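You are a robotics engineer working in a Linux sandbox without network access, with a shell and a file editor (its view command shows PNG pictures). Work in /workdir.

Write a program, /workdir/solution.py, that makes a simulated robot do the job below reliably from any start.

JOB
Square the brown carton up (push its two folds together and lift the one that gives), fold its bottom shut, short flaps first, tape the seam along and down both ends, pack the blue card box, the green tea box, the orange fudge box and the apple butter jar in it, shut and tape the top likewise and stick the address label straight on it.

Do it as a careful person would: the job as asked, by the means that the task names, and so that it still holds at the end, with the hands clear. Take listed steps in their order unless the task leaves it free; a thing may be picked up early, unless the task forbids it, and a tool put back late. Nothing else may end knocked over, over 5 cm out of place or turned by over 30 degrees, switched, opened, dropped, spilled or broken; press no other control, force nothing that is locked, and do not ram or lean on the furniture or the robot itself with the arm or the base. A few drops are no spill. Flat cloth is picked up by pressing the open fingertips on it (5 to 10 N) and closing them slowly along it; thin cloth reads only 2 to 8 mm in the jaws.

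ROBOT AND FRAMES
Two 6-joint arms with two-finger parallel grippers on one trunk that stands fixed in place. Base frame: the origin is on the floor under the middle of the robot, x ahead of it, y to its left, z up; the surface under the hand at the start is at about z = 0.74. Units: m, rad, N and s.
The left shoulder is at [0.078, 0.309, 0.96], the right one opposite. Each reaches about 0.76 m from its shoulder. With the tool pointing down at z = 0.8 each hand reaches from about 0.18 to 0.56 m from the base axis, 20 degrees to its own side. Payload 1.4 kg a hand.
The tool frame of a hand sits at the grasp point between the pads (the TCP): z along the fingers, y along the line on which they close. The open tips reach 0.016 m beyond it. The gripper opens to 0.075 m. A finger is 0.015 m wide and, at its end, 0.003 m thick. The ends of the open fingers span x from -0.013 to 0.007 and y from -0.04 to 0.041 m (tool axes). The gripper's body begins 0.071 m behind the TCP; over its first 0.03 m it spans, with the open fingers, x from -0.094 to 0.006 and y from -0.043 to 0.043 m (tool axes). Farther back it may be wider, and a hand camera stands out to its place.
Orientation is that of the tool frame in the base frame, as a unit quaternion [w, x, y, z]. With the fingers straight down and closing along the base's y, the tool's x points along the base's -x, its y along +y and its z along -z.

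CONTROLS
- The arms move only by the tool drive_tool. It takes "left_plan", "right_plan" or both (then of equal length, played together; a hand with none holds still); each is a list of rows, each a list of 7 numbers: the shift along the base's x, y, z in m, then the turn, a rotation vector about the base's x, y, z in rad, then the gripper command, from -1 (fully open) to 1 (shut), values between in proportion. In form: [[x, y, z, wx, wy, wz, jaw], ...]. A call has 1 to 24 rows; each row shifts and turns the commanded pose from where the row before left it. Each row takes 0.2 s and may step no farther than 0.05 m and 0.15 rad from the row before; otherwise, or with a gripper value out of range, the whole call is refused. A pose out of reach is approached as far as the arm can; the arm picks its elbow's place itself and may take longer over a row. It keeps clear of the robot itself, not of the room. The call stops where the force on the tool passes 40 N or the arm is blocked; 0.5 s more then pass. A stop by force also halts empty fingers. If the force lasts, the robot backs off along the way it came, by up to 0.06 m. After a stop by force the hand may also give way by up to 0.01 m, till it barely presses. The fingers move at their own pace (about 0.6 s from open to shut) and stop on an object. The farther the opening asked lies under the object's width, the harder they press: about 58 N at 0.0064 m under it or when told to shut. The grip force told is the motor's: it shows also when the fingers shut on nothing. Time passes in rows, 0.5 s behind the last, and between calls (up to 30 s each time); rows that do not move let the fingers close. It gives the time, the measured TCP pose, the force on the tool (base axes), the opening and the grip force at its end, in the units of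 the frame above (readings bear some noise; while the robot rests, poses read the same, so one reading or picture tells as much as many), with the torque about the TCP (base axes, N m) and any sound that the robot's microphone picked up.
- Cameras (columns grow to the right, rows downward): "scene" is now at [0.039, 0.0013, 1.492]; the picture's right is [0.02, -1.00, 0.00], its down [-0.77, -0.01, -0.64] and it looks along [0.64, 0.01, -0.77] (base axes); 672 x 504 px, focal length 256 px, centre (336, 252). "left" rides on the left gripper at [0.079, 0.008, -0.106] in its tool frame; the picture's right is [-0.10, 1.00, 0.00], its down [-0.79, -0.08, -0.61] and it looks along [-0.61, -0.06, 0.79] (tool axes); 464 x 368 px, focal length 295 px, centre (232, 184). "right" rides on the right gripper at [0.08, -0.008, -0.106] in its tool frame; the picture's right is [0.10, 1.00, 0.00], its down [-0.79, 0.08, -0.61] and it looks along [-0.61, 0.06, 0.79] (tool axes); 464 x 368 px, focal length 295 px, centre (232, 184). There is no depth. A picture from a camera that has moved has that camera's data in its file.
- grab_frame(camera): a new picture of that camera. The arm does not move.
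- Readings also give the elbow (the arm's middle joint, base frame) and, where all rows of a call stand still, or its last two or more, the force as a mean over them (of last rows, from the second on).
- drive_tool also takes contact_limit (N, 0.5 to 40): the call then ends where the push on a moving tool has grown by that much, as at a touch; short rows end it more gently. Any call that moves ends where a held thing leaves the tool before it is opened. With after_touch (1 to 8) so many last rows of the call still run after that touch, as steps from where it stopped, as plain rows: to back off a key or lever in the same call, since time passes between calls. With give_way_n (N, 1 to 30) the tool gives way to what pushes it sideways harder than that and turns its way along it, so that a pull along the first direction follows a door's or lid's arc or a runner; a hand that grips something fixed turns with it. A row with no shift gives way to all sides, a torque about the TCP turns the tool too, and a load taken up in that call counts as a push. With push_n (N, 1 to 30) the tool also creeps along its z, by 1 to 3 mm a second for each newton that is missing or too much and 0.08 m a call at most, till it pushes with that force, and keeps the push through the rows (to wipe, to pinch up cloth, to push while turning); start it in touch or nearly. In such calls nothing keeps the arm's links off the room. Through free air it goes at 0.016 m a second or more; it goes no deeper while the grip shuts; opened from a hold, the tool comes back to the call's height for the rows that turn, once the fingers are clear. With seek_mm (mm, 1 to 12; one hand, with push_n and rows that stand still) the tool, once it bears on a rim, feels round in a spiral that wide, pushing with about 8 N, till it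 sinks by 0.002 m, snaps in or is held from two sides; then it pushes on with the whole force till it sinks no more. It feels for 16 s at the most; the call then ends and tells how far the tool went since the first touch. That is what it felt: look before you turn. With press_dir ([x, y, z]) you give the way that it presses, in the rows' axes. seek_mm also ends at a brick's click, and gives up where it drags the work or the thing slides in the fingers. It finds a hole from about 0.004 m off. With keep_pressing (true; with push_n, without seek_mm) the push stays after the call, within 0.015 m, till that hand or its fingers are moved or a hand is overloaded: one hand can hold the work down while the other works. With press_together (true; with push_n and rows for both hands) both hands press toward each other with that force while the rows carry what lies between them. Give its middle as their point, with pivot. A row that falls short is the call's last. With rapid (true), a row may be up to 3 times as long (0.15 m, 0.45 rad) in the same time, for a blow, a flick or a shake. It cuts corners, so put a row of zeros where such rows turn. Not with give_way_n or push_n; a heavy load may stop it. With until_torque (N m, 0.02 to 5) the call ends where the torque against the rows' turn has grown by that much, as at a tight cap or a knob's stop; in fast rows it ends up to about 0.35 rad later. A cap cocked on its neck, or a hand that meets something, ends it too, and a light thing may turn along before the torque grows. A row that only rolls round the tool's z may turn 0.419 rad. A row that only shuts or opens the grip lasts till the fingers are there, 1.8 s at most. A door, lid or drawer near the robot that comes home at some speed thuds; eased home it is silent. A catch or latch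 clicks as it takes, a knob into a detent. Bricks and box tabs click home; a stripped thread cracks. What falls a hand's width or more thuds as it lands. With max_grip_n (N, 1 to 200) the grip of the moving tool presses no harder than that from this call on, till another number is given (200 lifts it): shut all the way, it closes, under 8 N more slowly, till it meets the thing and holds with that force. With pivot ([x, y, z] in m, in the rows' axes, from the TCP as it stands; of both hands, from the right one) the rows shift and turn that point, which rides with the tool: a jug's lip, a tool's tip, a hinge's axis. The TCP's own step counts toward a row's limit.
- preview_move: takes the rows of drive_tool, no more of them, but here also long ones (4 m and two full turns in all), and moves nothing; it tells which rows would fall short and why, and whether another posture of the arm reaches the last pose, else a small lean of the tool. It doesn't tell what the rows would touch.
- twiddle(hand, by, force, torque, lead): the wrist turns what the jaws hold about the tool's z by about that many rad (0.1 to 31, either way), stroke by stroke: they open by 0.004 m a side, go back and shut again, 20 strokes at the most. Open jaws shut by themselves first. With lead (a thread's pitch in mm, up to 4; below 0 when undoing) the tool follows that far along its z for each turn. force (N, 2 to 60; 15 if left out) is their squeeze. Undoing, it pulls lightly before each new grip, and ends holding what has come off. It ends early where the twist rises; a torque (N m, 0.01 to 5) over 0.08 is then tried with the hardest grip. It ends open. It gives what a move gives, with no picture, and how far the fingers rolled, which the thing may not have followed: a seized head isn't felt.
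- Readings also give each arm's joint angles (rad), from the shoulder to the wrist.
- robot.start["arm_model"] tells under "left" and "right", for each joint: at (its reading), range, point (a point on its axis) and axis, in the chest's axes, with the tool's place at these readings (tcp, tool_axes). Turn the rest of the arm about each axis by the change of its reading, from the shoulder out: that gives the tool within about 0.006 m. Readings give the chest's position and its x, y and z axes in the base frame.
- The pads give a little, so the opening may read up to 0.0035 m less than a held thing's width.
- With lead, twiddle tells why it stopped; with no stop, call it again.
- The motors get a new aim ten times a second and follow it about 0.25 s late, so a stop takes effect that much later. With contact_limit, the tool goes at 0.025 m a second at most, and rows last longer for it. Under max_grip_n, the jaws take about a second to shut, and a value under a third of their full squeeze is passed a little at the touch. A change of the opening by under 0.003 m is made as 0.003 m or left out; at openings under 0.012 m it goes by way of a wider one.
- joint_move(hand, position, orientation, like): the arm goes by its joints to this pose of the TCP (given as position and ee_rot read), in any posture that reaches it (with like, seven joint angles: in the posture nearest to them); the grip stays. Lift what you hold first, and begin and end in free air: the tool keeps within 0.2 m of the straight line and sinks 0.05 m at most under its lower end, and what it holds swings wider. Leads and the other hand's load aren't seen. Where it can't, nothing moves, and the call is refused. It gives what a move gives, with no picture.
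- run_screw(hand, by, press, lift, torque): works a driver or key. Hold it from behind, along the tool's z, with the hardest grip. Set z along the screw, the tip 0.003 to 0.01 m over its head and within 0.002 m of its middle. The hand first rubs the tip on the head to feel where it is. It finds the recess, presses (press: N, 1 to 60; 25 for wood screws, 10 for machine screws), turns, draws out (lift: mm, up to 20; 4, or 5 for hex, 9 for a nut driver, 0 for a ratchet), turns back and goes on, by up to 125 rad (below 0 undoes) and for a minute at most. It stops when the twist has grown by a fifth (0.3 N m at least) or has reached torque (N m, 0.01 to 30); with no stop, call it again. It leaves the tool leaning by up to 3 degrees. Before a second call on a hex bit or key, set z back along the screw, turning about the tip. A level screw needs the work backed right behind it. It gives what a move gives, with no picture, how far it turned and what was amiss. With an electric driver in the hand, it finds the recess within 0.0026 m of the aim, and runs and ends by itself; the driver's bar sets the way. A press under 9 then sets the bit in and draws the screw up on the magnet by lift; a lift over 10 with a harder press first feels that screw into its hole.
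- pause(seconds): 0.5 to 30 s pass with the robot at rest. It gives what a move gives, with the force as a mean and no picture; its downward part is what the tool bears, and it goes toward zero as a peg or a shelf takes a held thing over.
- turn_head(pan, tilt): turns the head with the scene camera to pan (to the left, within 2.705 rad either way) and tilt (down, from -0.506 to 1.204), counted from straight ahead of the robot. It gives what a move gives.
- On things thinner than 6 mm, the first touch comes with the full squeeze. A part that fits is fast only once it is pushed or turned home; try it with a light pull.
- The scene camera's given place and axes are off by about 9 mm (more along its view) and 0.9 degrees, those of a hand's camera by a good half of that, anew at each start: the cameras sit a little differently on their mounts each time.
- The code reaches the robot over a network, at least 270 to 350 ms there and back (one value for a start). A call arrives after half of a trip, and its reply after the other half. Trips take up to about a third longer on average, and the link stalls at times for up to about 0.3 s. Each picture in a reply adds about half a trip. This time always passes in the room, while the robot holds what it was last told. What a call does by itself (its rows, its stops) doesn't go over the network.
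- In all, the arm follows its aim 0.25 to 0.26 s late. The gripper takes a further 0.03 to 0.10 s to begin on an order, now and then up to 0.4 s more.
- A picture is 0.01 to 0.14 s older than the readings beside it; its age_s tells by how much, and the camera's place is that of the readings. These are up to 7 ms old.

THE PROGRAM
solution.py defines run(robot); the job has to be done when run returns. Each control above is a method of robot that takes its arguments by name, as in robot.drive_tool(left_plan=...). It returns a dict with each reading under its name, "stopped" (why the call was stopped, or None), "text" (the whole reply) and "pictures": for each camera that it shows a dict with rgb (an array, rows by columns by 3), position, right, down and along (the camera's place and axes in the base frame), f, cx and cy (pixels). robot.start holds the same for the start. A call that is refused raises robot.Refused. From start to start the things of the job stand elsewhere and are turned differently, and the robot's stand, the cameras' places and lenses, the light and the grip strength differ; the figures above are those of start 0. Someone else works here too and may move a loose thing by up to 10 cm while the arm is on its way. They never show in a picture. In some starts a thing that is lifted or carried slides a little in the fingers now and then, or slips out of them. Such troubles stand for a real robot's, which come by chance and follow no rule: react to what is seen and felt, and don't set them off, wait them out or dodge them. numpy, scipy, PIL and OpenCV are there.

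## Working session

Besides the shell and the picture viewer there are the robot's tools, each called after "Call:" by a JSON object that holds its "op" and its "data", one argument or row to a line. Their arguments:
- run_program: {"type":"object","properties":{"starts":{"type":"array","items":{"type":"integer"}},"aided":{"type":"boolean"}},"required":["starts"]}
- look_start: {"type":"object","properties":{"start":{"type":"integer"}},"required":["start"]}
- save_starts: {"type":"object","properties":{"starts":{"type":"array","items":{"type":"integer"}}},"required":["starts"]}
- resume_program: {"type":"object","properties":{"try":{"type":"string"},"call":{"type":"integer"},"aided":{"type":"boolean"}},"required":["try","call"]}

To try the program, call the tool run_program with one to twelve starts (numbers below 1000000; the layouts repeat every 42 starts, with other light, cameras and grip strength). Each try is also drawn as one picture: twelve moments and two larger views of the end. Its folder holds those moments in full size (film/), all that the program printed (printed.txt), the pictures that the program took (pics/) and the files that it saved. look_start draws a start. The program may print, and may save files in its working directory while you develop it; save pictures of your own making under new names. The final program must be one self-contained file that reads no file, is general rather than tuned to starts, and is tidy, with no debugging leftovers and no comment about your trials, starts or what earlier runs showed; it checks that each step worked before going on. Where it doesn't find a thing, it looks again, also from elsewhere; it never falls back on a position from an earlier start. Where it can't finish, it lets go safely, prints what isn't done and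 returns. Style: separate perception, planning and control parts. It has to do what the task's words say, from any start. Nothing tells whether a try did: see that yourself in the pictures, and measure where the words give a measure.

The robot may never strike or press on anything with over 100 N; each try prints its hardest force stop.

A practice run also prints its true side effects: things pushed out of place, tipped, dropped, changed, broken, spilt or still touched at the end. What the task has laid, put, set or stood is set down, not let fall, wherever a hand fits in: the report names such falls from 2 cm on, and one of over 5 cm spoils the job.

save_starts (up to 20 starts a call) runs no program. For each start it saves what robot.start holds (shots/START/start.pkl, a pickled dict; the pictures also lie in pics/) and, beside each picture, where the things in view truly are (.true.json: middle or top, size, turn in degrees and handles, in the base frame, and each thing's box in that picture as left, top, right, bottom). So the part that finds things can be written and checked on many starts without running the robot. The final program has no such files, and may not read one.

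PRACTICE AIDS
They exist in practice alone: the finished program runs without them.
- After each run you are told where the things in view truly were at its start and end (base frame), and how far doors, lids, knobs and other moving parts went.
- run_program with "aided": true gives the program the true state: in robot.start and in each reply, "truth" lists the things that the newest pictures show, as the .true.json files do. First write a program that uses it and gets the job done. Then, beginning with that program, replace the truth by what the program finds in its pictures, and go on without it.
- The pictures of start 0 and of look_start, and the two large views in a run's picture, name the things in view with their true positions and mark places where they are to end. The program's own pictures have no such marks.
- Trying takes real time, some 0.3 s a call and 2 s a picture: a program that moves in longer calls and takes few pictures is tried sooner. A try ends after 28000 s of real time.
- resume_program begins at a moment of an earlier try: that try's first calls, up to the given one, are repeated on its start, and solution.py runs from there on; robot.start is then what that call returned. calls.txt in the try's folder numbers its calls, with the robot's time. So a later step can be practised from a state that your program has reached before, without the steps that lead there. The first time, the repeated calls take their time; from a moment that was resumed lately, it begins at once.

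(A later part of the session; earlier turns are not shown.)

Call:
{"op": "run_program", "data": {
  "starts": [11],
  "aided": true
}}

```text
start 11: the program ran to its end; ended at 36 s after 21 calls; force stops 0; side effects: none; picture: runs/016_start11/film.png
truly, at the start (base frame, m): blue card box middle [0.27, 0.08, 0.75], turned 3.0 degrees; brown carton inside top [0.325, -0.12, 0.823], turned -90.0 degrees; green tea box middle [0.304, 0.257, 0.759], turned 120.0 degrees; orange fudge box middle [0.46, 0.26, 0.755], turned 13.0 degrees; apple butter jar middle [0.487, 0.031, 0.764], turned 107.0 degrees; address label middle [0.515, 0.14, 0.815], turned -90.0 degrees; brown carton left bottom flap middle [0.283, -0.09, 0.748], turned to 0.0 degrees (shut 90.0, open 0.0); brown carton front bottom flap middle [0.279, -0.12, 0.742], turned to 0.0 degrees (shut 90.0, open 0.0); brown carton left wall middle [0.37, -0.09, 0.748], turned to 2.0 degrees (shut 90.0, open 0.0); brown carton left top flap middle [0.457, -0.09, 0.748], turned to 0.0 degrees (shut 90.0, open 0.0); brown carton back bottom flap middle [0.279, -0.28, 0.751], turned to 0.0 degrees (shut 90.0, open 0.0); brown carton front top flap middle [0.461, -0.12, 0.742], turned to 0.0 degrees (shut 90.0, open 0.0); brown carton back wall middle [0.37, -0.28, 0.751], turned to 178.0 degrees (shut 90.0, open 0.0); brown carton back top flap middle [0.461, -0.28, 0.751], turned to 0.0 degrees (shut 90.0, open 0.0); label feeder middle [0.541, 0.14, 0.777], turned -90.0 degrees; leaflet middle [0.709, -0.22, 0.873], turned -90.0 degrees
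truly, at the end (base frame, m): blue card box middle [0.27, 0.08, 0.75], turned 3.0 degrees; brown carton inside top [0.326, -0.12, 0.823], turned -90.0 degrees; green tea box middle [0.304, 0.257, 0.759], turned 120.0 degrees; orange fudge box middle [0.46, 0.26, 0.755], turned 13.0 degrees; apple butter jar middle [0.487, 0.031, 0.764], turned 107.0 degrees; address label middle [0.515, 0.14, 0.815], turned -90.0 degrees; brown carton back bottom flap middle [0.279, -0.28, 0.751], turned to 0.0 degrees (shut 90.0, open 0.0); brown carton right bottom flap middle [0.283, -0.31, 0.745], turned to -0.0 degrees (shut 90.0, open 0.0); red tape gun middle [0.384, -0.536, 0.769], turned 10.0 degrees; brown carton right wall middle [0.37, -0.31, 0.745], turned to 2.0 degrees (shut 90.0, open 0.0); brown carton back wall middle [0.37, -0.28, 0.751], turned to 178.0 degrees (shut 90.0, open 0.0); brown carton left wall middle [0.37, -0.09, 0.748], turned to 2.0 degrees (shut 90.0, open 0.0); brown carton back top flap middle [0.461, -0.28, 0.751], turned to 0.0 degrees (shut 90.0, open 0.0); brown carton front top flap middle [0.462, -0.12, 0.742], turned to -0.0 degrees (shut 90.0, open 0.0); brown carton left top flap middle [0.458, -0.09, 0.748], turned to 0.0 degrees (shut 90.0, open 0.0); leaflet middle [0.709, -0.22, 0.873], turned -90.0 degrees
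truly, parts that move: brown carton left bottom flap turns from 90 (shut) to 0 (open) degrees: 0 at the start, 0 to 0 on the way, 0 at the end; brown carton front bottom flap turns from 90 (shut) to 0 (open) degrees: 0 at the start, 0 to 0 on the way, 0 at the end; brown carton left wall turns from 90 (shut) to 0 (open) degrees: 2 at the start, 2 to 2 on the way, 2 at the end; brown carton left top flap turns from 90 (shut) to 0 (open) degrees: 0 at the start, 0 to 0 on the way, 0 at the end; brown carton back bottom flap turns from 90 (shut) to 0 (open) degrees: 0 at the start, 0 to 0 on the way, 0 at the end; brown carton front top flap turns from 90 (shut) to 0 (open) degrees: 0 at the start, 0 to 0 on the way, -0 at the end; brown carton back wall turns from 90 (shut) to 0 (open) degrees: 178 at the start, 178 to 178 on the way, 178 at the end; brown carton back top flap turns from 90 (shut) to 0 (open) degrees: 0 at the start, 0 to 0 on the way, 0 at the end
  1.49  1.36] 0.044
  IK right [ 0.222 -0.28   0.756] [-0.24 -0.06  3.05 -0.33  1.48  1.35] 0.06
6s l tip [364 -56 750] err [ 6 -8 30] 2.5deg F [0 0 4] g0.0
6s r tip [ 241 -274  775] err [13  6 34] 3.7deg F [0 0 0] g0.0
  IK right [ 0.226 -0.281  0.757] [-0.23 -0.06  3.05 -0.34  1.48  1.35] 0.056
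  IK right [ 0.229 -0.281  0.758] [-0.23 -0.05  3.05 -0.34  1.48  1.36] 0.052
  IK right [ 0.233 -0.282  0.76 ] [-0.23 -0.05  3.05 -0.35  1.48  1.36] 0.048
  IK right [ 0.237 -0.282  0.761] [-0.23 -0.04  3.05 -0.36  1.48  1.36] 0.044
  IK right [ 0.24  -0.283  0.762] [-0.23 -0.04  3.05 -0.36  1.48  1.36] 0.04
  IK right [ 0.244 -0.283  0.763] [-0.22 -0.03  3.05 -0.37  1.49  1.37] 0.035
  IK right [ 0.248 -0.284  0.765] [-0.22 -0.03  3.05 -0.38  1.49  1.37] 0.031
  IK right [ 0.251 -0.285  0.766] [-0.22 -0.02  3.05 -0.38  1.49  1.37] 0.027
  IK right [ 0.255 -0.285  0.767] [-0.22 -0.02  3.05 -0.39  1.49  1.37] 0.023
  IK right [ 0.259 -0.286  0.769] [-0.22 -0.01  3.05 -0.4   1.49  1.38] 0.019
  IK right [ 0.262 -0.286  0.77 ] [-0.22 -0.01  3.05 -0.4   1.49  1.38] 0.015
  IK right [ 0.266 -0.287  0.771] [-0.22 -0.01  3.05 -0.41  1.49  1.38] 0.011
  IK right [ 0.27  -0.288  0.772] [-0.21 -0.    3.05 -0.41  1.49  1.38] 0.007
  IK right [ 0.273 -0.288  0.774] [-0.21  0.    3.05 -0.42  1.49  1.38] 0.003
10s r tip [ 304 -284  797] err [12  6 33] 3.6deg F [-3  0  0] g0.0
   T bw=178 lw=2 None None None
13s r tip [ 276 -278  808] err [12  6 32] 3.7deg F [ 1  0 -1] g0.0
   T bw=178 lw=2 None None None
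15s r tip [ 277 -274  813] err [12  6 33] 3.7deg F [-1  0  0] g0.0
   T bw=178 lw=2 None None None
17s r tip [ 299 -275  835] err [11  5 33] 3.7deg F [-1  0 -2] g0.0
   T bw=178 lw=2 None None None
19s r tip [ 263 -275  833] err [14  5 33] 3.6deg F [2 0 1] g0.0
   T bw=178 lw=2 None None None
22s l tip [307 -79 857] err [ 7 -8 26] 2.4deg F [ 2 -1  0] g0.0
22s r tip [ 291 -375  873] err [12  5 33] 3.6deg F [0 3 1] g0.0
25s l tip [ 258 -207  831] err [ 3 -7 31] 2.5deg F [ 1 -5  0] g0.0
25s r tip [ 342 -404  835] err [12  6 35] 3.4deg F [-6  2  0] g0.0
27s l tip [ 255 -197  808] err [ 12 -43 112] 11.5deg F [ 0 -1  2] g0.0
27s r tip [ 342 -404  820] err [12  0 81] 3.5deg F [-4  2  2] g0.0
   T bw=178 lw=2 None None None
29s r tip [ 336 -376  820] err [12 -1 78] 3.8deg F [-4  1  0] g0.0
32s r tip [ 335 -373  848] err [10  0 76] 3.8deg F [ 0  0 -1] g0.0
   T bw=178 lw=2 None None None
36s r tip [ 342 -419  849] err [12  1 79] 3.5deg F [-2  2  0] g0.0
   T bw=178 lw=2 None None None
```

```bash
cd /workdir
python3 - <<'E'
import pickle,glob
c=pickle.load(open(glob.glob('runs/016*/calls.pkl')[0],'rb'))
print([k for k in c[1][1] if k not in c[0][1]], c[1][1]['stopped'])
for i in (0,1,2): print({k:v for k,v in c[i][1].items() if not k.startswith(('left_','right_','chest','truth','head'))})
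E
python3 - <<'E'
s=open('/workdir/lib.py').read()
s=s.replace("""            if r['stopped']:
                print('  STOP',r['stopped'][:150])""","""            if r['stopped'] or 'short' in r['text']:
                print('  STOP',(r['stopped'] or [l for l in r['text'].split('\\n') if 'short' in l][0])[:250])""")
s=s.replace("""                    if e>0.002: print('  IK',h,np.round(p,3),np.round(q,2),round(e,3))
""","""                    if e>0.002 and not warned: print('  IK',h,np.round(p,3),np.round(q,2),round(e,3)); warned=True
""").replace("p,R=s.cmd[h]; rows=[]; q=s.q(h)","p,R=s.cmd[h]; rows=[]; q=s.q(h); warned=False")
s=s.replace("ARM={'left'","""def hand_balls(gap=0.0):
    B=[]
    for sy in(-1,1):
        g=sy*gap/2
        B+=[(0,g+sy*.001,.013,.004),(-.002,g+sy*.003,-.003,.007),(-.004,g+sy*.005,-.022,.01),(-.005,g+sy*.009,-.042,.012),(-.028,g+sy*.008,-.048,.012),(-.006,g+sy*.011,-.06,.013),(-.035,g+sy*.011,-.062,.012),(-.062,g+sy*.011,-.066,.01)]
        for x in(-.009,-.044,-.079): B+=[(x,sy*.03,-.086,.017),(x,sy*max(.01,gap/2+.016),-.08,.012)]
    B+=[(-.079,0,-.086,.017),(-.009,0,-.086,.017),(-.044,0,-.115,.032),(-.044,0,-.15,.032),(.085,0,-.11,.022),(.045,0,-.115,.009),(.015,0,-.115,.009)]
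    return np.array(B)
def arm_balls(h,q,gap=0.0):
    p,R,P,A=ARM[h].fk(q,True); B=hand_balls(gap)
    out=[np.c_[p+B[:,:3]@R.T,B[:,3]]]
    e=P[3]-P[2]; n=np.cross(e,A[2]); n/=np.linalg.norm(n)
    out.append([[*P[4],.035],[*P[3],.04],[*(P[3]+P[4])/2,.035],[*P[2],.05]]+[[*(P[2]+e*t+n*.055*(1-t)),.04] for t in(.15,.35,.55,.75)]+[[*(P[1]+(P[2]-P[1])*t),.04] for t in(.4,.7)])
    return np.vstack(out)
def plat_clear(B):
    d=np.maximum(B[:,:3]-V(.16,.45,.893),V(-.3,-.45,.75)-B[:,:3]); return (np.linalg.norm(np.maximum(d,0),axis=1)-B[:,3]).min()
def ball_dist(A,B): return (np.linalg.norm(A[:,None,:3]-B[None,:,:3],axis=2)-A[:,None,3]-B[None,:,3]).min()
ARM={'left'""")
open('/workdir/lib.py','w').write(s)
E
cat > dry.py <<'E'
import sys,pickle,json,glob,runpy,io,contextlib
from lib import *
class Mock:
    def __init__(s,n):
        s.start=pickle.load(open(f'/workdir/shots/{n}/start.pkl','rb')); s.n=0
        s.start['truth']=[t for f in glob.glob(f'/workdir/shots/{n}/pics/*.true.json') for t in json.load(open(f))['things']]
        s.q={h:np.array(s.start[h+'_joint angles'])[J] for h in ARM}
        s.c={h:ARM[h].fk(s.q[h]) for h in ARM}; s.g={h:.075 for h in ARM}; s.t=0
    def rep(s):
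        r={'stopped':None,'text':'','time':s.t,'pictures':s.start['pictures'],'truth':s.start['truth']}
        for h in ARM:
            p,R=ARM[h].fk(s.q[h]); q=np.zeros(7); q[J]=s.q[h]
            r.update({h+'_position':p,h+'_ee_rot':R2q(R),h+'_joint angles':q,h+'_force':[0,0,0],h+'_finger_gap':s.g[h],h+'_wrist_torque':[0,0,0]})
        return r
    def drive_tool(s,left_plan=None,right_plan=None,**k):
        s.n+=1; w={}
        for i in range(len(left_plan or right_plan)):
            s.t+=.2
            for h,pl in((L,left_plan),(Rr,right_plan)):
                if not pl: continue
                p,R=s.c[h]; s.c[h]=p,R=p+pl[i][:3],rotv(pl[i][3:6])@R; s.g[h]=.0375*(1-pl[i][6])
                s.q[h],e=ARM[h].ik(p,R,s.q[h])
                if e>.002: w[h+' ik']=(np.round(p,3),np.round(s.q[h],2),round(e,3))
                c=plat_clear(arm_balls(h,s.q[h],s.g[h]))
                if c<.012: w[h+' platform']=(np.round(p,3),round(c,3))
            d=ball_dist(*[arm_balls(h,s.q[h],s.g[h]) for h in ARM])
            if d<.012: w['arms']=round(d,3)
        if w:
            f=sys._getframe()
            while f.f_code.co_name!='run': f=f.f_back
            print('call',s.n,open('/workdir/solution.py').read().split('\n')[f.f_lineno-1].strip()[:70],w,file=sys.stderr)
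        return s.rep()
    def __getattr__(s,n): return lambda **k:s.rep()
import os; os.chdir('/tmp')
with contextlib.redirect_stdout(io.StringIO()):
    m=Mock(int(sys.argv[1])); runpy.run_path('/workdir/solution.py')['run'](m)
print('dry ok',m.n,'calls',round(m.t),'s')
E
cat > e.py <<'E'
def run(robot):
    b=Bot(robot)
    RR=Rx(10)@DOWN; RL=Ry(-22)@Rz(-90)@Ry(-20)@DOWN
    b.go2(T([.32,-.03,.86],RL,1),T([.37,-.33,.80],RR,1))
    # slide the carton forward
    b.go(Rr,*b.ff(Rr,T([.37,-.22,.78],RR),[0,0,0]))
    b.go(Rr,*b.ff(Rr,T([.37,-.22,.752],RR),[0,0,-4]),step=0.01)
    b.go(Rr,*b.ff(Rr,T([.41,-.22,.752],RR),[2,0,-4]),step=0.01); b.pic('scene'); b.tr()
    x=b.truth['brown carton back wall']['centre'][0]; print(x)
    b.go(Rr,*T([.41,-.22,.79],RR)); b.go(Rr,*T([.45,-.36,.79],RR)); b.go(Rr,*b.ff(Rr,T([.44,-.36,.752],RR),[0,0,-7]),step=0.01)
    e=x-.131
    b.go(L,*T([e-.015,-.25,.80],RL)); b.go(L,*T([e-.012,-.25,.741],RL),step=0.015)
    b.go(L,*b.ff(L,T([e,-.25,.741],RL),[3,0,0]),step=0.004); b.pic(L); b.tr()
    b.go(L,*b.ff(L,T([e+.002,-.25,.765],RL),[2,0,0]),step=0.004); b.pic(L); b.tr()
    for th in (30,60):
        a=np.radians(th)
        b.go(L,*T([e+.08-.062*np.cos(a),-.25,.749+.062*np.sin(a)],RL),step=0.006); b.pic('scene');b.tr()
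    b.go2(T([e+.015,-.2,.77],RL),T([.42,-.36,.80],RR),step=0.01); b.pic('scene');b.tr()
    b.go2(b.ff(L,T([e+.02,-.20,.743],RL),[0,0,-8]),T([x-.03,-.41,.79],RR),step=0.015)
    b.go(Rr,*T([x-.03,-.403,.739],RR),step=0.015)
    b.pic('scene');b.tr()
    b.go(Rr,*b.ff(Rr,T([x-.03,-.391,.740],RR),[0,3,0]),step=0.004)
    b.go(Rr,*b.ff(Rr,T([x-.03,-.388,.77],RR),[0,3,0]),step=0.004)
    b.pic('scene');b.tr()
    b.go(Rr,*T([x-.03,-.42,.77],RR),step=0.004)
    b.pic('scene');b.tr()
E
./mk.sh e.py; python3 dry.py 11
```

```text
[] None
{'stopped': None, 'time': 4.0, 'right hand out of reach, approached as far as the arm can': "row 16 (row 16: the arm would meet the robot's body; short by 0.009 m and 0.07 rad)", "left joints allow a turn about the tool's z of": [2.793, -1.222], "right joints allow a turn about the tool's z of": [0.349, -3.491]}
{'stopped': None, 'time': 5.7, 'right hand out of reach, approached as far as the arm can': "row 4 (row 4: the arm would meet the robot's body; short by 0.007 m and 0.0 rad)", "left joints allow a turn about the tool's z of": [2.793, -1.222], "right joints allow a turn about the tool's z of": [0.0, -0.873]}
{'stopped': None, 'time': 10.1, "right joints allow a turn about the tool's z of": [0.524, -3.84]}
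dry ok 19 calls 24 scall 8 b.go(L,*T([e-.015,-.25,.80],RL)); b.go(L,*T([e-.012,-.25,.741],RL),ste {'left platform': (array([ 0.218, -0.244,  0.814]), np.float64(-0.017)), 'arms': np.float64(-0.007)}
call 9 b.go(L,*T([e-.015,-.25,.80],RL)); b.go(L,*T([e-.012,-.25,.741],RL),ste {'left platform': (array([ 0.221, -0.244,  0.755]), np.float64(-0.025)), 'arms': np.float64(0.002)}
call 10 b.go(L,*b.ff(L,T([e,-.25,.741],RL),[3,0,0]),step=0.004); b.pic(L); b.t {'left platform': (array([ 0.253, -0.242,  0.76 ]), np.float64(-0.004))}
call 11 b.go(L,*b.ff(L,T([e+.002,-.25,.765],RL),[2,0,0]),step=0.004); b.pic(L) {'left platform': (array([ 0.248, -0.243,  0.782]), np.float64(0.001))}
call 12 b.go(L,*T([e+.08-.062*np.cos(a),-.25,.749+.062*np.sin(a)],RL),step=0.0 {'left platform': (array([ 0.256, -0.244,  0.79 ]), np.float64(0.01))}
call 14 b.go2(T([e+.015,-.2,.77],RL),T([.42,-.36,.80],RR),step=0.01); b.pic('s {'left platform': (array([ 0.248, -0.194,  0.784]), np.float64(0.003))}
call 15 b.go2(b.ff(L,T([e+.02,-.20,.743],RL),[0,0,-8]),T([x-.03,-.41,.79],RR), {'left platform': (array([ 0.237, -0.163,  0.719]), np.float64(-0.002))}
```

```bash
cd /workdir; ls; cat lib.py; cat e.py; cat dry.py
```

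```text
__pycache__
crop.py
dev.py
dry.py
e.py
hm.py
kin.py
lib.py
mk.sh
mont.py
pics
runs
shots
solution.py
start0
tab.py
v
vis.py
import numpy as np, pickle, cv2
from scipy.spatial.transform import Rotation as Rot
np.set_printoptions(precision=4,suppress=True,linewidth=200)
J=[0,1,3,4,5,6]
def rotv(v):
    v=np.asarray(v,float); a=np.linalg.norm(v)
    if a<1e-12: return np.eye(3)
    k=v/a; K=np.array([[0,-k[2],k[1]],[k[2],0,-k[0]],[-k[1],k[0],0]])
    return np.eye(3)+np.sin(a)*K+(1-np.cos(a))*K@K
def logr(R): return Rot.from_matrix(R).as_rotvec()
def q2R(q): return Rot.from_quat([q[1],q[2],q[3],q[0]]).as_matrix()
def R2q(R):
    q=Rot.from_matrix(R).as_quat(); return [float(q[3]),float(q[0]),float(q[1]),float(q[2])]
def Rx(d): return rotv([np.radians(d),0,0])
def Ry(d): return rotv([0,np.radians(d),0])
def Rz(d): return rotv([0,0,np.radians(d)])
DOWN=np.diag([-1.,1,-1])
def V(*a): return np.array(a,float)
class Arm:
    def __init__(s,side):
        y=0.3*side
        s.at=V(0,0,np.pi/2,0,np.pi/2,0)
        s.rng=np.array([[-2.58309,3.01942],[-1.53589,2.05949],[0.03491,3.05433],[-1.53589,1.53589],[0.03491,3.10669],[-2.05949,2.05949]])
        s.pt=np.array([[.06,y,.919],[.08,y,.96],[.08,y,1.224],[.325,y,1.284],[.399,y,1.3236],[.4343,y,1.284]])
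        s.ax=np.array([[0,0,-side],[0,1,0],[0,1,0],[0,1,0],[0,0,side],[-side,0,0]],float)
        s.tcp=V(.5653,y,1.2401); s.R=np.array([[0,0,1.],[0,1,0],[-1,0,0]])
    def fk(s,q,full=False):
        R=np.eye(3); t=np.zeros(3); P=[];A=[]
        for i in range(6):
            p=R@s.pt[i]+t; a=R@s.ax[i]; P.append(p);A.append(a)
            Q=rotv(a*(q[i]-s.at[i])); R=Q@R; t=Q@(t-p)+p
        p=R@s.tcp+t
        return (p,R@s.R,np.array(P),np.array(A)) if full else (p,R@s.R)
    def ik(s,p,R,q0,it=60):
        q=np.array(q0,float)
        for _ in range(it):
            pp,RR,P,A=s.fk(q,True)
            e=np.r_[p-pp,0.3*logr(R@RR.T)]
            if np.linalg.norm(e)<1e-4: break
            Jm=np.vstack([np.cross(A,pp-P).T,0.3*A.T])
            dq=Jm.T@np.linalg.solve(Jm@Jm.T+1e-4*np.eye(6),e)
            dq*=min(1,0.4/np.abs(dq).max())
            q=np.clip(q+dq,s.rng[:,0],s.rng[:,1])
        return q,np.linalg.norm(e)
def hand_balls(gap=0.0):
    B=[]
    for sy in(-1,1):
        g=sy*gap/2
        B+=[(0,g+sy*.001,.013,.004),(-.002,g+sy*.003,-.003,.007),(-.004,g+sy*.005,-.022,.01),(-.005,g+sy*.009,-.042,.012),(-.028,g+sy*.008,-.048,.012),(-.006,g+sy*.011,-.06,.013),(-.035,g+sy*.011,-.062,.012),(-.062,g+sy*.011,-.066,.01)]
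        for x in(-.009,-.044,-.079): B+=[(x,sy*.03,-.086,.017),(x,sy*max(.01,gap/2+.016),-.08,.012)]
    B+=[(-.079,0,-.086,.017),(-.009,0,-.086,.017),(-.044,0,-.115,.032),(-.044,0,-.15,.032),(.085,0,-.11,.022),(.045,0,-.115,.009),(.015,0,-.115,.009)]
    return np.array(B)
def arm_balls(h,q,gap=0.0):
    p,R,P,A=ARM[h].fk(q,True); B=hand_balls(gap)
    out=[np.c_[p+B[:,:3]@R.T,B[:,3]]]
    e=P[3]-P[2]; n=np.cross(e,A[2]); n/=np.linalg.norm(n)
    out.append([[*P[4],.035],[*P[3],.04],[*(P[3]+P[4])/2,.035],[*P[2],.05]]+[[*(P[2]+e*t+n*.055*(1-t)),.04] for t in(.15,.35,.55,.75)]+[[*(P[1]+(P[2]-P[1])*t),.04] for t in(.4,.7)])
    return np.vstack(out)
def plat_clear(B):
    d=np.maximum(B[:,:3]-V(.16,.45,.893),V(-.3,-.45,.75)-B[:,:3]); return (np.linalg.norm(np.maximum(d,0),axis=1)-B[:,3]).min()
def ball_dist(A,B): return (np.linalg.norm(A[:,None,:3]-B[None,:,:3],axis=2)-A[:,None,3]-B[None,:,3]).min()
ARM={'left':Arm(1),'right':Arm(-1)}
L,Rr='left','right'
TIP=V(0,0,0.016); KP=V(80,80,80,10,10,10)
def T(p,R,jaw=None): return (np.array(p,float)-R@TIP,R,jaw)
class Bot:
    def __init__(s,robot):
        s.robot=robot; s.r=robot.start; s.log=[]; s.calls=[]; s.truth={}
        s.jaw={h:(-1 if s.r[h+'_finger_gap']>0.07 else 1) for h in ARM}
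        s.note(s.r); s.cmd={h:(s.p(h),s.R(h)) for h in ARM}
    def note(s,r):
        s.r={**s.r,**r}
        for t in r.get('truth') or []: s.truth[t['name']]=t
        return r
    def p(s,h): return np.array(s.r[h+'_position'])
    def R(s,h): return q2R(s.r[h+'_ee_rot'])
    def q(s,h): return np.array(s.r[h+'_joint angles'])[J]
    def F(s,h): return np.array(s.r[h+'_force'])
    def gap(s,h): return s.r[h+'_finger_gap']
    def rows(s,paths,**kw):
        """paths: hand -> list of (p,R,jaw)"""
        n=max(len(v) for v in paths.values())
        for i in range(0,n,24):
            a={}
            for h,path in paths.items():
                p,R=s.cmd[h]; rows=[]; q=s.q(h); warned=False
                for pp,RR,j in path[i:i+24]:
                    d=pp-p; w=logr(RR@R.T)
                    k=min(1,0.0499/max(1e-9,np.linalg.norm(d)),0.149/max(1e-9,np.linalg.norm(w)))
                    d=d*k;w=w*k
                    rows.append([*map(float,d),*map(float,w),float(j)]); p,R=p+d,rotv(w)@R; s.jaw[h]=j
                    q,e=ARM[h].ik(p,R,q)
                    if e>0.002 and not warned: print('  IK',h,np.round(p,3),np.round(q,2),round(e,3)); warned=True
                a[h+'_plan']=rows; s.cmd[h]=(p,R)
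            r=s.note(s.robot.drive_tool(**a,**kw))
            s.calls.append((dict(s.cmd),{k:v for k,v in r.items() if k not in('pictures','text')}))
            if r['stopped'] or 'short' in r['text']:
                print('  STOP',(r['stopped'] or [l for l in r['text'].split('\n') if 'short' in l][0])[:250])
                for h in paths: s.cmd[h]=(s.p(h),s.R(h))
                break
        return r
    def path(s,h,pts,step=0.04,astep=0.12,n=None):
        p,R=s.cmd[h]; out=[]; jaw=s.jaw[h]
        for w in pts:
            p1=p if w[0] is None else np.array(w[0],float); R1=R if w[1] is None else w[1]
            if len(w)>2 and w[2] is not None: jaw=w[2]
            d=p1-p; a=logr(R1@R.T)
            m=n or int(max(np.linalg.norm(d)/step,np.linalg.norm(a)/astep))+1
            out+=[(p+d*k/m,rotv(a*k/m)@R,jaw) for k in range(1,m+1)]
            p,R=p1,R1
        return out
    def ff(s,h,t,F,M=(0,0,0),at=TIP):
        q,e=ARM[h].ik(t[0],t[1],s.q(h)); p,R,P,A=ARM[h].fk(q,True)
        tau=np.cross(A,p+R@at-P)@np.array(F,float)+A@np.array(M,float)
        return (*ARM[h].fk(q+tau/KP),t[2] if len(t)>2 else None)
    def settle(s,h,t,tol=0.001,n=4):
        for i in range(n):
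            e=t[0]-s.p(h)
            if np.linalg.norm(e)<tol: break
            s.rows({h:[(s.cmd[h][0]+e,s.cmd[h][1],s.jaw[h])]})
        s.show(h,t)
    def tip(s,h): return s.p(h)+s.R(h)@TIP
    def go(s,h,p=None,R=None,jaw=None,step=0.04,astep=0.12,quiet=False,**kw):
        path=s.path(h,[(p,R,jaw)],step,astep)
        r=s.rows({h:path},**kw)
        if not quiet: s.show(h,path[-1])
        return r
    def go2(s,l,r,step=0.04,astep=0.12,**kw):
        n=max(len(s.path(L,[l],step,astep)),len(s.path(Rr,[r],step,astep)))
        a,b=s.path(L,[l],n=n),s.path(Rr,[r],n=n)
        r=s.rows({L:a,Rr:b},**kw); s.show(L,a[-1]); s.show(Rr,b[-1]); return r
    def show(s,h,t=None):
        e='' if t is None else 'err %s %.1fdeg'%(np.round((s.p(h)-t[0])*1000).astype(int),np.degrees(np.linalg.norm(logr(s.R(h)@t[1].T))))
        print('%.0fs'%s.r['time'],h[0],'tip',np.round(s.tip(h)*1000).astype(int),e,'F',np.round(s.F(h)).astype(int),'g%.1f'%(s.gap(h)*1000))
    def grip(s,h,jaw,**kw):
        s.jaw[h]=jaw
        return s.note(s.robot.drive_tool(**{h+'_plan':[[0,0,0,0,0,0,jaw]]},**kw))
    def pic(s,c,save=True):
        r=s.note(s.robot.grab_frame(camera=c))
        s.log.append(s.r); pickle.dump(s.log,open('log.pkl','wb')); pickle.dump(s.calls,open('calls.pkl','wb'))
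        return r['pictures'][c]
    def tr(s):
        o=[]
        for n,t in s.truth.items():
            if 'now' in t: o.append('%s=%d'%(''.join(w[0] for w in n.split()[2:]),t['now']))
        c=s.truth.get('brown carton',{})
        print('   T',' '.join(sorted(x for x in o if not x.endswith('=0'))),c.get('centre'),c.get('yaw'),c.get('tilt'))
def run(robot):
    b=Bot(robot)
    RR=Rx(10)@DOWN; RL=Ry(-22)@Rz(-90)@Ry(-20)@DOWN
    b.go2(T([.32,-.03,.86],RL,1),T([.37,-.33,.80],RR,1))
    # slide the carton forward
    b.go(Rr,*b.ff(Rr,T([.37,-.22,.78],RR),[0,0,0]))
    b.go(Rr,*b.ff(Rr,T([.37,-.22,.752],RR),[0,0,-4]),step=0.01)
    b.go(Rr,*b.ff(Rr,T([.41,-.22,.752],RR),[2,0,-4]),step=0.01); b.pic('scene'); b.tr()
    x=b.truth['brown carton back wall']['centre'][0]; print(x)
    b.go(Rr,*T([.41,-.22,.79],RR)); b.go(Rr,*T([.45,-.36,.79],RR)); b.go(Rr,*b.ff(Rr,T([.44,-.36,.752],RR),[0,0,-7]),step=0.01)
    e=x-.131
    b.go(L,*T([e-.015,-.25,.80],RL)); b.go(L,*T([e-.012,-.25,.741],RL),step=0.015)
    b.go(L,*b.ff(L,T([e,-.25,.741],RL),[3,0,0]),step=0.004); b.pic(L); b.tr()
    b.go(L,*b.ff(L,T([e+.002,-.25,.765],RL),[2,0,0]),step=0.004); b.pic(L); b.tr()
    for th in (30,60):
        a=np.radians(th)
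        b.go(L,*T([e+.08-.062*np.cos(a),-.25,.749+.062*np.sin(a)],RL),step=0.006); b.pic('scene');b.tr()
    b.go2(T([e+.015,-.2,.77],RL),T([.42,-.36,.80],RR),step=0.01); b.pic('scene');b.tr()
    b.go2(b.ff(L,T([e+.02,-.20,.743],RL),[0,0,-8]),T([x-.03,-.41,.79],RR),step=0.015)
    b.go(Rr,*T([x-.03,-.403,.739],RR),step=0.015)
    b.pic('scene');b.tr()
    b.go(Rr,*b.ff(Rr,T([x-.03,-.391,.740],RR),[0,3,0]),step=0.004)
    b.go(Rr,*b.ff(Rr,T([x-.03,-.388,.77],RR),[0,3,0]),step=0.004)
    b.pic('scene');b.tr()
    b.go(Rr,*T([x-.03,-.42,.77],RR),step=0.004)
    b.pic('scene');b.tr()
import sys,pickle,json,glob,runpy,io,contextlib
from lib import *
class Mock:
    def __init__(s,n):
        s.start=pickle.load(open(f'/workdir/shots/{n}/start.pkl','rb')); s.n=0
        s.start['truth']=[t for f in glob.glob(f'/workdir/shots/{n}/pics/*.true.json') for t in json.load(open(f))['things']]
        s.q={h:np.array(s.start[h+'_joint angles'])[J] for h in ARM}
        s.c={h:ARM[h].fk(s.q[h]) for h in ARM}; s.g={h:.075 for h in ARM}; s.t=0
    def rep(s):
        r={'stopped':None,'text':'','time':s.t,'pictures':s.start['pictures'],'truth':s.start['truth']}
        for h in ARM:
            p,R=ARM[h].fk(s.q[h]); q=np.zeros(7); q[J]=s.q[h]
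            r.update({h+'_position':p,h+'_ee_rot':R2q(R),h+'_joint angles':q,h+'_force':[0,0,0],h+'_finger_gap':s.g[h],h+'_wrist_torque':[0,0,0]})
        return r
    def drive_tool(s,left_plan=None,right_plan=None,**k):
        s.n+=1; w={}
        for i in range(len(left_plan or right_plan)):
            s.t+=.2
            for h,pl in((L,left_plan),(Rr,right_plan)):
                if not pl: continue
                p,R=s.c[h]; s.c[h]=p,R=p+pl[i][:3],rotv(pl[i][3:6])@R; s.g[h]=.0375*(1-pl[i][6])
                s.q[h],e=ARM[h].ik(p,R,s.q[h])
                if e>.002: w[h+' ik']=(np.round(p,3),np.round(s.q[h],2),round(e,3))
                c=plat_clear(arm_balls(h,s.q[h],s.g[h]))
                if c<.012: w[h+' platform']=(np.round(p,3),round(c,3))
            d=ball_dist(*[arm_balls(h,s.q[h],s.g[h]) for h in ARM])
            if d<.012: w['arms']=round(d,3)
        if w:
            f=sys._getframe()
            while f.f_code.co_name!='run': f=f.f_back
            print('call',s.n,open('/workdir/solution.py').read().split('\n')[f.f_lineno-1].strip()[:70],w,file=sys.stderr)
        return s.rep()
    def __getattr__(s,n): return lambda **k:s.rep()
import os; os.chdir('/tmp')
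with contextlib.redirect_stdout(io.StringIO()):
    m=Mock(int(sys.argv[1])); runpy.run_path('/workdir/solution.py')['run'](m)
print('dry ok',m.n,'calls',round(m.t),'s')
```

View /workdir/start0/pics/000_scene.png

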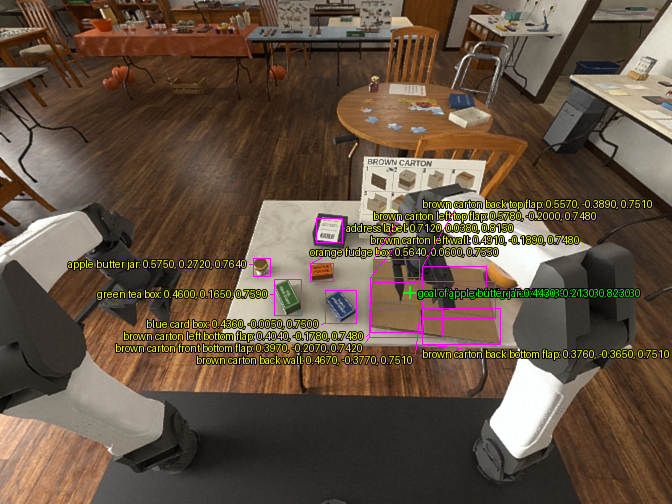

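```bash
cd /workdir; ls runs runs/016_start11 runs/016_start11/film; cat vis.py hm.py; cat shots/11/pics/000_scene.true.json | head -c 5000
```

```text
runs:
004_start1
005_start11
006_start11
007_start11
008_start11
009_start11
010_start11
011_start11
012_start11
013_start11
014_start11
015_start11
016_start11

runs/016_start11:
calls.pkl
calls.txt
film
film.png
log.pkl
pics
printed.txt
solution.py

runs/016_start11/film:
00_0s.png
01_6s.png
02_13s.png
03_15s.png
04_18s.png
05_20s.png
06_20s.png
07_25s.png
08_27s.png
09_32s.png
10_36s.png
11_36s.png
from lib import *
import glob
def load(n): return pickle.load(open(sorted(glob.glob('/workdir/runs/%s_*/log.pkl'%n))[-1],'rb'))
def cam(p): return np.array(p['position']),np.array([p['right'],p['down'],p['along']]),p['f'],p['cx'],p['cy']
def proj(p,X):
    o,M,f,cx,cy=cam(p); Y=(np.asarray(X)-o)@M.T
    return np.stack([cx+f*Y[...,0]/Y[...,2]-.5,cy+f*Y[...,1]/Y[...,2]-.5],-1)
def back(p,uv,z):
    o,M,f,cx,cy=cam(p); uv=np.asarray(uv,float)
    d=np.stack([(uv[...,0]+.5-cx)/f,(uv[...,1]+.5-cy)/f,np.ones(uv.shape[:-1])],-1)@M
    return o+d*((z-o[2])/d[...,2])[...,None]
def ortho(p,z,x0,x1,y0,y1,res,grid=0.01):
    xs=np.arange(x0,x1,res); ys=np.arange(y1,y0,-res)
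    X,Y=np.meshgrid(xs,ys); uv=proj(p,np.stack([X,Y,X*0+z],-1)).astype(np.float32)
    im=cv2.remap(np.ascontiguousarray(p['rgb'][...,::-1]),uv[...,0],uv[...,1],cv2.INTER_CUBIC)
    if grid:
        for x in np.arange(np.ceil(x0/grid)*grid,x1,grid):
            for y in np.arange(np.ceil(y0/grid)*grid,y1,grid):
                cv2.circle(im,(int(round((x-x0)/res)),int(round((y1-y)/res))),1,(255,255,0),-1)
    return im
import sys,cv2,numpy as np,glob
# hm.py rundir_prefix cols scale [indices...]: montage of the program's pics (hand pics turned 180)
d=sorted(glob.glob('runs/%s_*'%sys.argv[1]))[-1]; c=int(sys.argv[2]); s=float(sys.argv[3])
fs=[f for f in sorted(glob.glob(d+'/pics/*.png')) if '/000_' not in f]
if len(sys.argv)>4:
    a=sys.argv[4:]
    fs=[fs[int(i)] for i in a] if a[0] not in('scene','left','right') else [f for f in fs if a[0] in f][slice(*[int(x) for x in a[1:]]) if len(a)>1 else slice(None)]
ims=[]
for f in fs:
    im=cv2.imread(f)
    im=im[90:458,130:594] if 'scene' in f else im[::-1,::-1]
    im=cv2.resize(im,None,fx=s,fy=s,interpolation=cv2.INTER_AREA if s<1 else cv2.INTER_CUBIC)
    cv2.putText(im,f.split('/')[-1][:-4],(3,14),0,0.45,(0,255,255),1); ims.append(im)
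while len(ims)%c: ims.append(np.zeros_like(ims[0]))
cv2.imwrite('v/a.png',np.vstack([np.hstack(ims[i:i+c]) for i in range(0,len(ims),c)]))
{"time_s": 0.0, "things": [{"name": "blue card box", "centre": [0.27, 0.08, 0.75], "size": [0.09, 0.058, 0.02], "yaw": 3.0, "tilt": 0, "foot_top_z": [0.74, 0.76], "box": [280, 305, 303, 339]}, {"name": "brown carton inside", "top": [0.325, -0.12, 0.823], "size": [0.208, 0.148], "yaw": -90.0}, {"name": "green tea box", "centre": [0.304, 0.257, 0.759], "size": [0.1, 0.052, 0.038], "yaw": 120.0, "tilt": 0, "foot_top_z": [0.74, 0.778], "box": [208, 298, 251, 335]}, {"name": "orange fudge box", "centre": [0.46, 0.26, 0.755], "size": [0.075, 0.048, 0.03], "yaw": 13.0, "tilt": 0, "foot_top_z": [0.74, 0.77], "box": [224, 258, 244, 285]}, {"name": "apple butter jar", "centre": [0.487, 0.031, 0.764], "size": [0.048, 0.048, 0.048], "yaw": 107.0, "tilt": 0, "foot_top_z": [0.74, 0.788], "box": [295, 246, 310, 265]}, {"name": "address label", "centre": [0.515, 0.14, 0.815], "size": [0.076, 0.114, 0.0], "yaw": -90.0, "tilt": 0, "foot_top_z": [0.814, 0.816], "box": [255, 229, 279, 260]}, {"name": "brown carton left bottom flap", "centre": [0.283, -0.09, 0.748], "handles": [[0.25, -0.116, 0.749]], "moves": "turns", "axis": [0.0, -1.0, 0.03], "pivot": [0.323, -0.09, 0.748], "now": 0.0, "shut_open": [90.0, 0.0], "box": [321, 295, 374, 328]}, {"name": "brown carton front bottom flap", "centre": [0.279, -0.12, 0.742], "handles": [[0.246, -0.084, 0.742]], "moves": "turns", "axis": [0.0, 1.0, 0.0], "pivot": [0.319, -0.12, 0.742], "now": 0.0, "shut_open": [90.0, 0.0], "box": [323, 297, 393, 329]}, {"name": "brown carton left wall", "centre": [0.37, -0.09, 0.748], "moves": "turns", "axis": [-1.0, 0.0, 0.0], "pivot": [0.37, -0.17, 0.749], "now": 2.0, "shut_open":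 [90.0, 0.0], "box": [317, 269, 370, 302]}, {"name": "brown carton left top flap", "centre": [0.457, -0.09, 0.748], "handles": [[0.49, -0.09, 0.748]], "moves": "turns", "axis": [0.0, 1.0, -0.03], "pivot": [0.417, -0.09, 0.748], "now": 0.0, "shut_open": [90.0, 0.0], "box": [316, 251, 363, 275]}, {"name": "brown carton back bottom flap", "centre": [0.279, -0.28, 0.751], "handles": [[0.246, -0.316, 0.751]], "moves": "turns", "axis": [0.0, -1.0, 0.0], "pivot": [0.319, -0.28, 0.751], "now": 0.0, "shut_open": [90.0, 0.0], "box": [371, 289, 445, 322]}, {"name": "brown carton front top flap", "centre": [0.461, -0.12, 0.742], "handles": [[0.494, -0.12, 0.742]], "moves": "turns", "axis": [0.0, -1.0, 0.0], "pivot": [0.421, -0.12, 0.742], "now": 0.0, "shut_open": [90.0, 0.0]}, {"name": "brown carton back wall", "centre": [0.37, -0.28, 0.751], "moves": "turns", "axis": [-1.0, 0.0, 0.0], "pivot": [0.37, -0.39, 0.749], "now": 178.0, "shut_open": [90.0, 0.0], "box": [364, 262, 437, 297]}, {"name": "brown carton back top flap", "centre": [0.461, -0.28, 0.751], "handles": [[0.494, -0.28, 0.751]], "moves": "turns", "axis": [0.0, 1.0, 0.0], "pivot": [0.421, -0.28, 0.751], "now": 0.0, "shut_open": [90.0, 0.0], "box": [362, 243, 426, 268]}, {"name": "label feeder", "centre": [0.541, 0.14, 0.777], "size": [0.12, 0.118, 0.075], "yaw": -90.0, "tilt": 0, "foot_top_z": [0.74, 0.815], "box": [249, 222, 289, 263]}, {"name": "leaflet", "centre": [0.709, -0.22, 0.873], "size": [0.42, 0.193, 0.265], "yaw": -90.0, "tilt": 0, "foot_top_z": [0.74, 1.005], "box": [304, 134, 430, 229]}]}
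```

```bash
cd /workdir; ./mk.sh e.py; python3 dry.py 11
```

```text
dry ok 19 calls 24 scall 8 b.go(L,*T([e-.015,-.25,.80],RL)); b.go(L,*T([e-.012,-.25,.741],RL),ste {'left platform': (array([ 0.218, -0.244,  0.814]), np.float64(-0.017)), 'arms': np.float64(-0.007)}
call 9 b.go(L,*T([e-.015,-.25,.80],RL)); b.go(L,*T([e-.012,-.25,.741],RL),ste {'left platform': (array([ 0.221, -0.244,  0.755]), np.float64(-0.025)), 'arms': np.float64(0.002)}
call 10 b.go(L,*b.ff(L,T([e,-.25,.741],RL),[3,0,0]),step=0.004); b.pic(L); b.t {'left platform': (array([ 0.253, -0.242,  0.76 ]), np.float64(-0.004))}
call 11 b.go(L,*b.ff(L,T([e+.002,-.25,.765],RL),[2,0,0]),step=0.004); b.pic(L) {'left platform': (array([ 0.248, -0.243,  0.782]), np.float64(0.001))}
call 12 b.go(L,*T([e+.08-.062*np.cos(a),-.25,.749+.062*np.sin(a)],RL),step=0.0 {'left platform': (array([ 0.256, -0.244,  0.79 ]), np.float64(0.01))}
call 14 b.go2(T([e+.015,-.2,.77],RL),T([.42,-.36,.80],RR),step=0.01); b.pic('s {'left platform': (array([ 0.248, -0.194,  0.784]), np.float64(0.003))}
call 15 b.go2(b.ff(L,T([e+.02,-.20,.743],RL),[0,0,-8]),T([x-.03,-.41,.79],RR), {'left platform': (array([ 0.237, -0.163,  0.719]), np.float64(-0.002))}
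```

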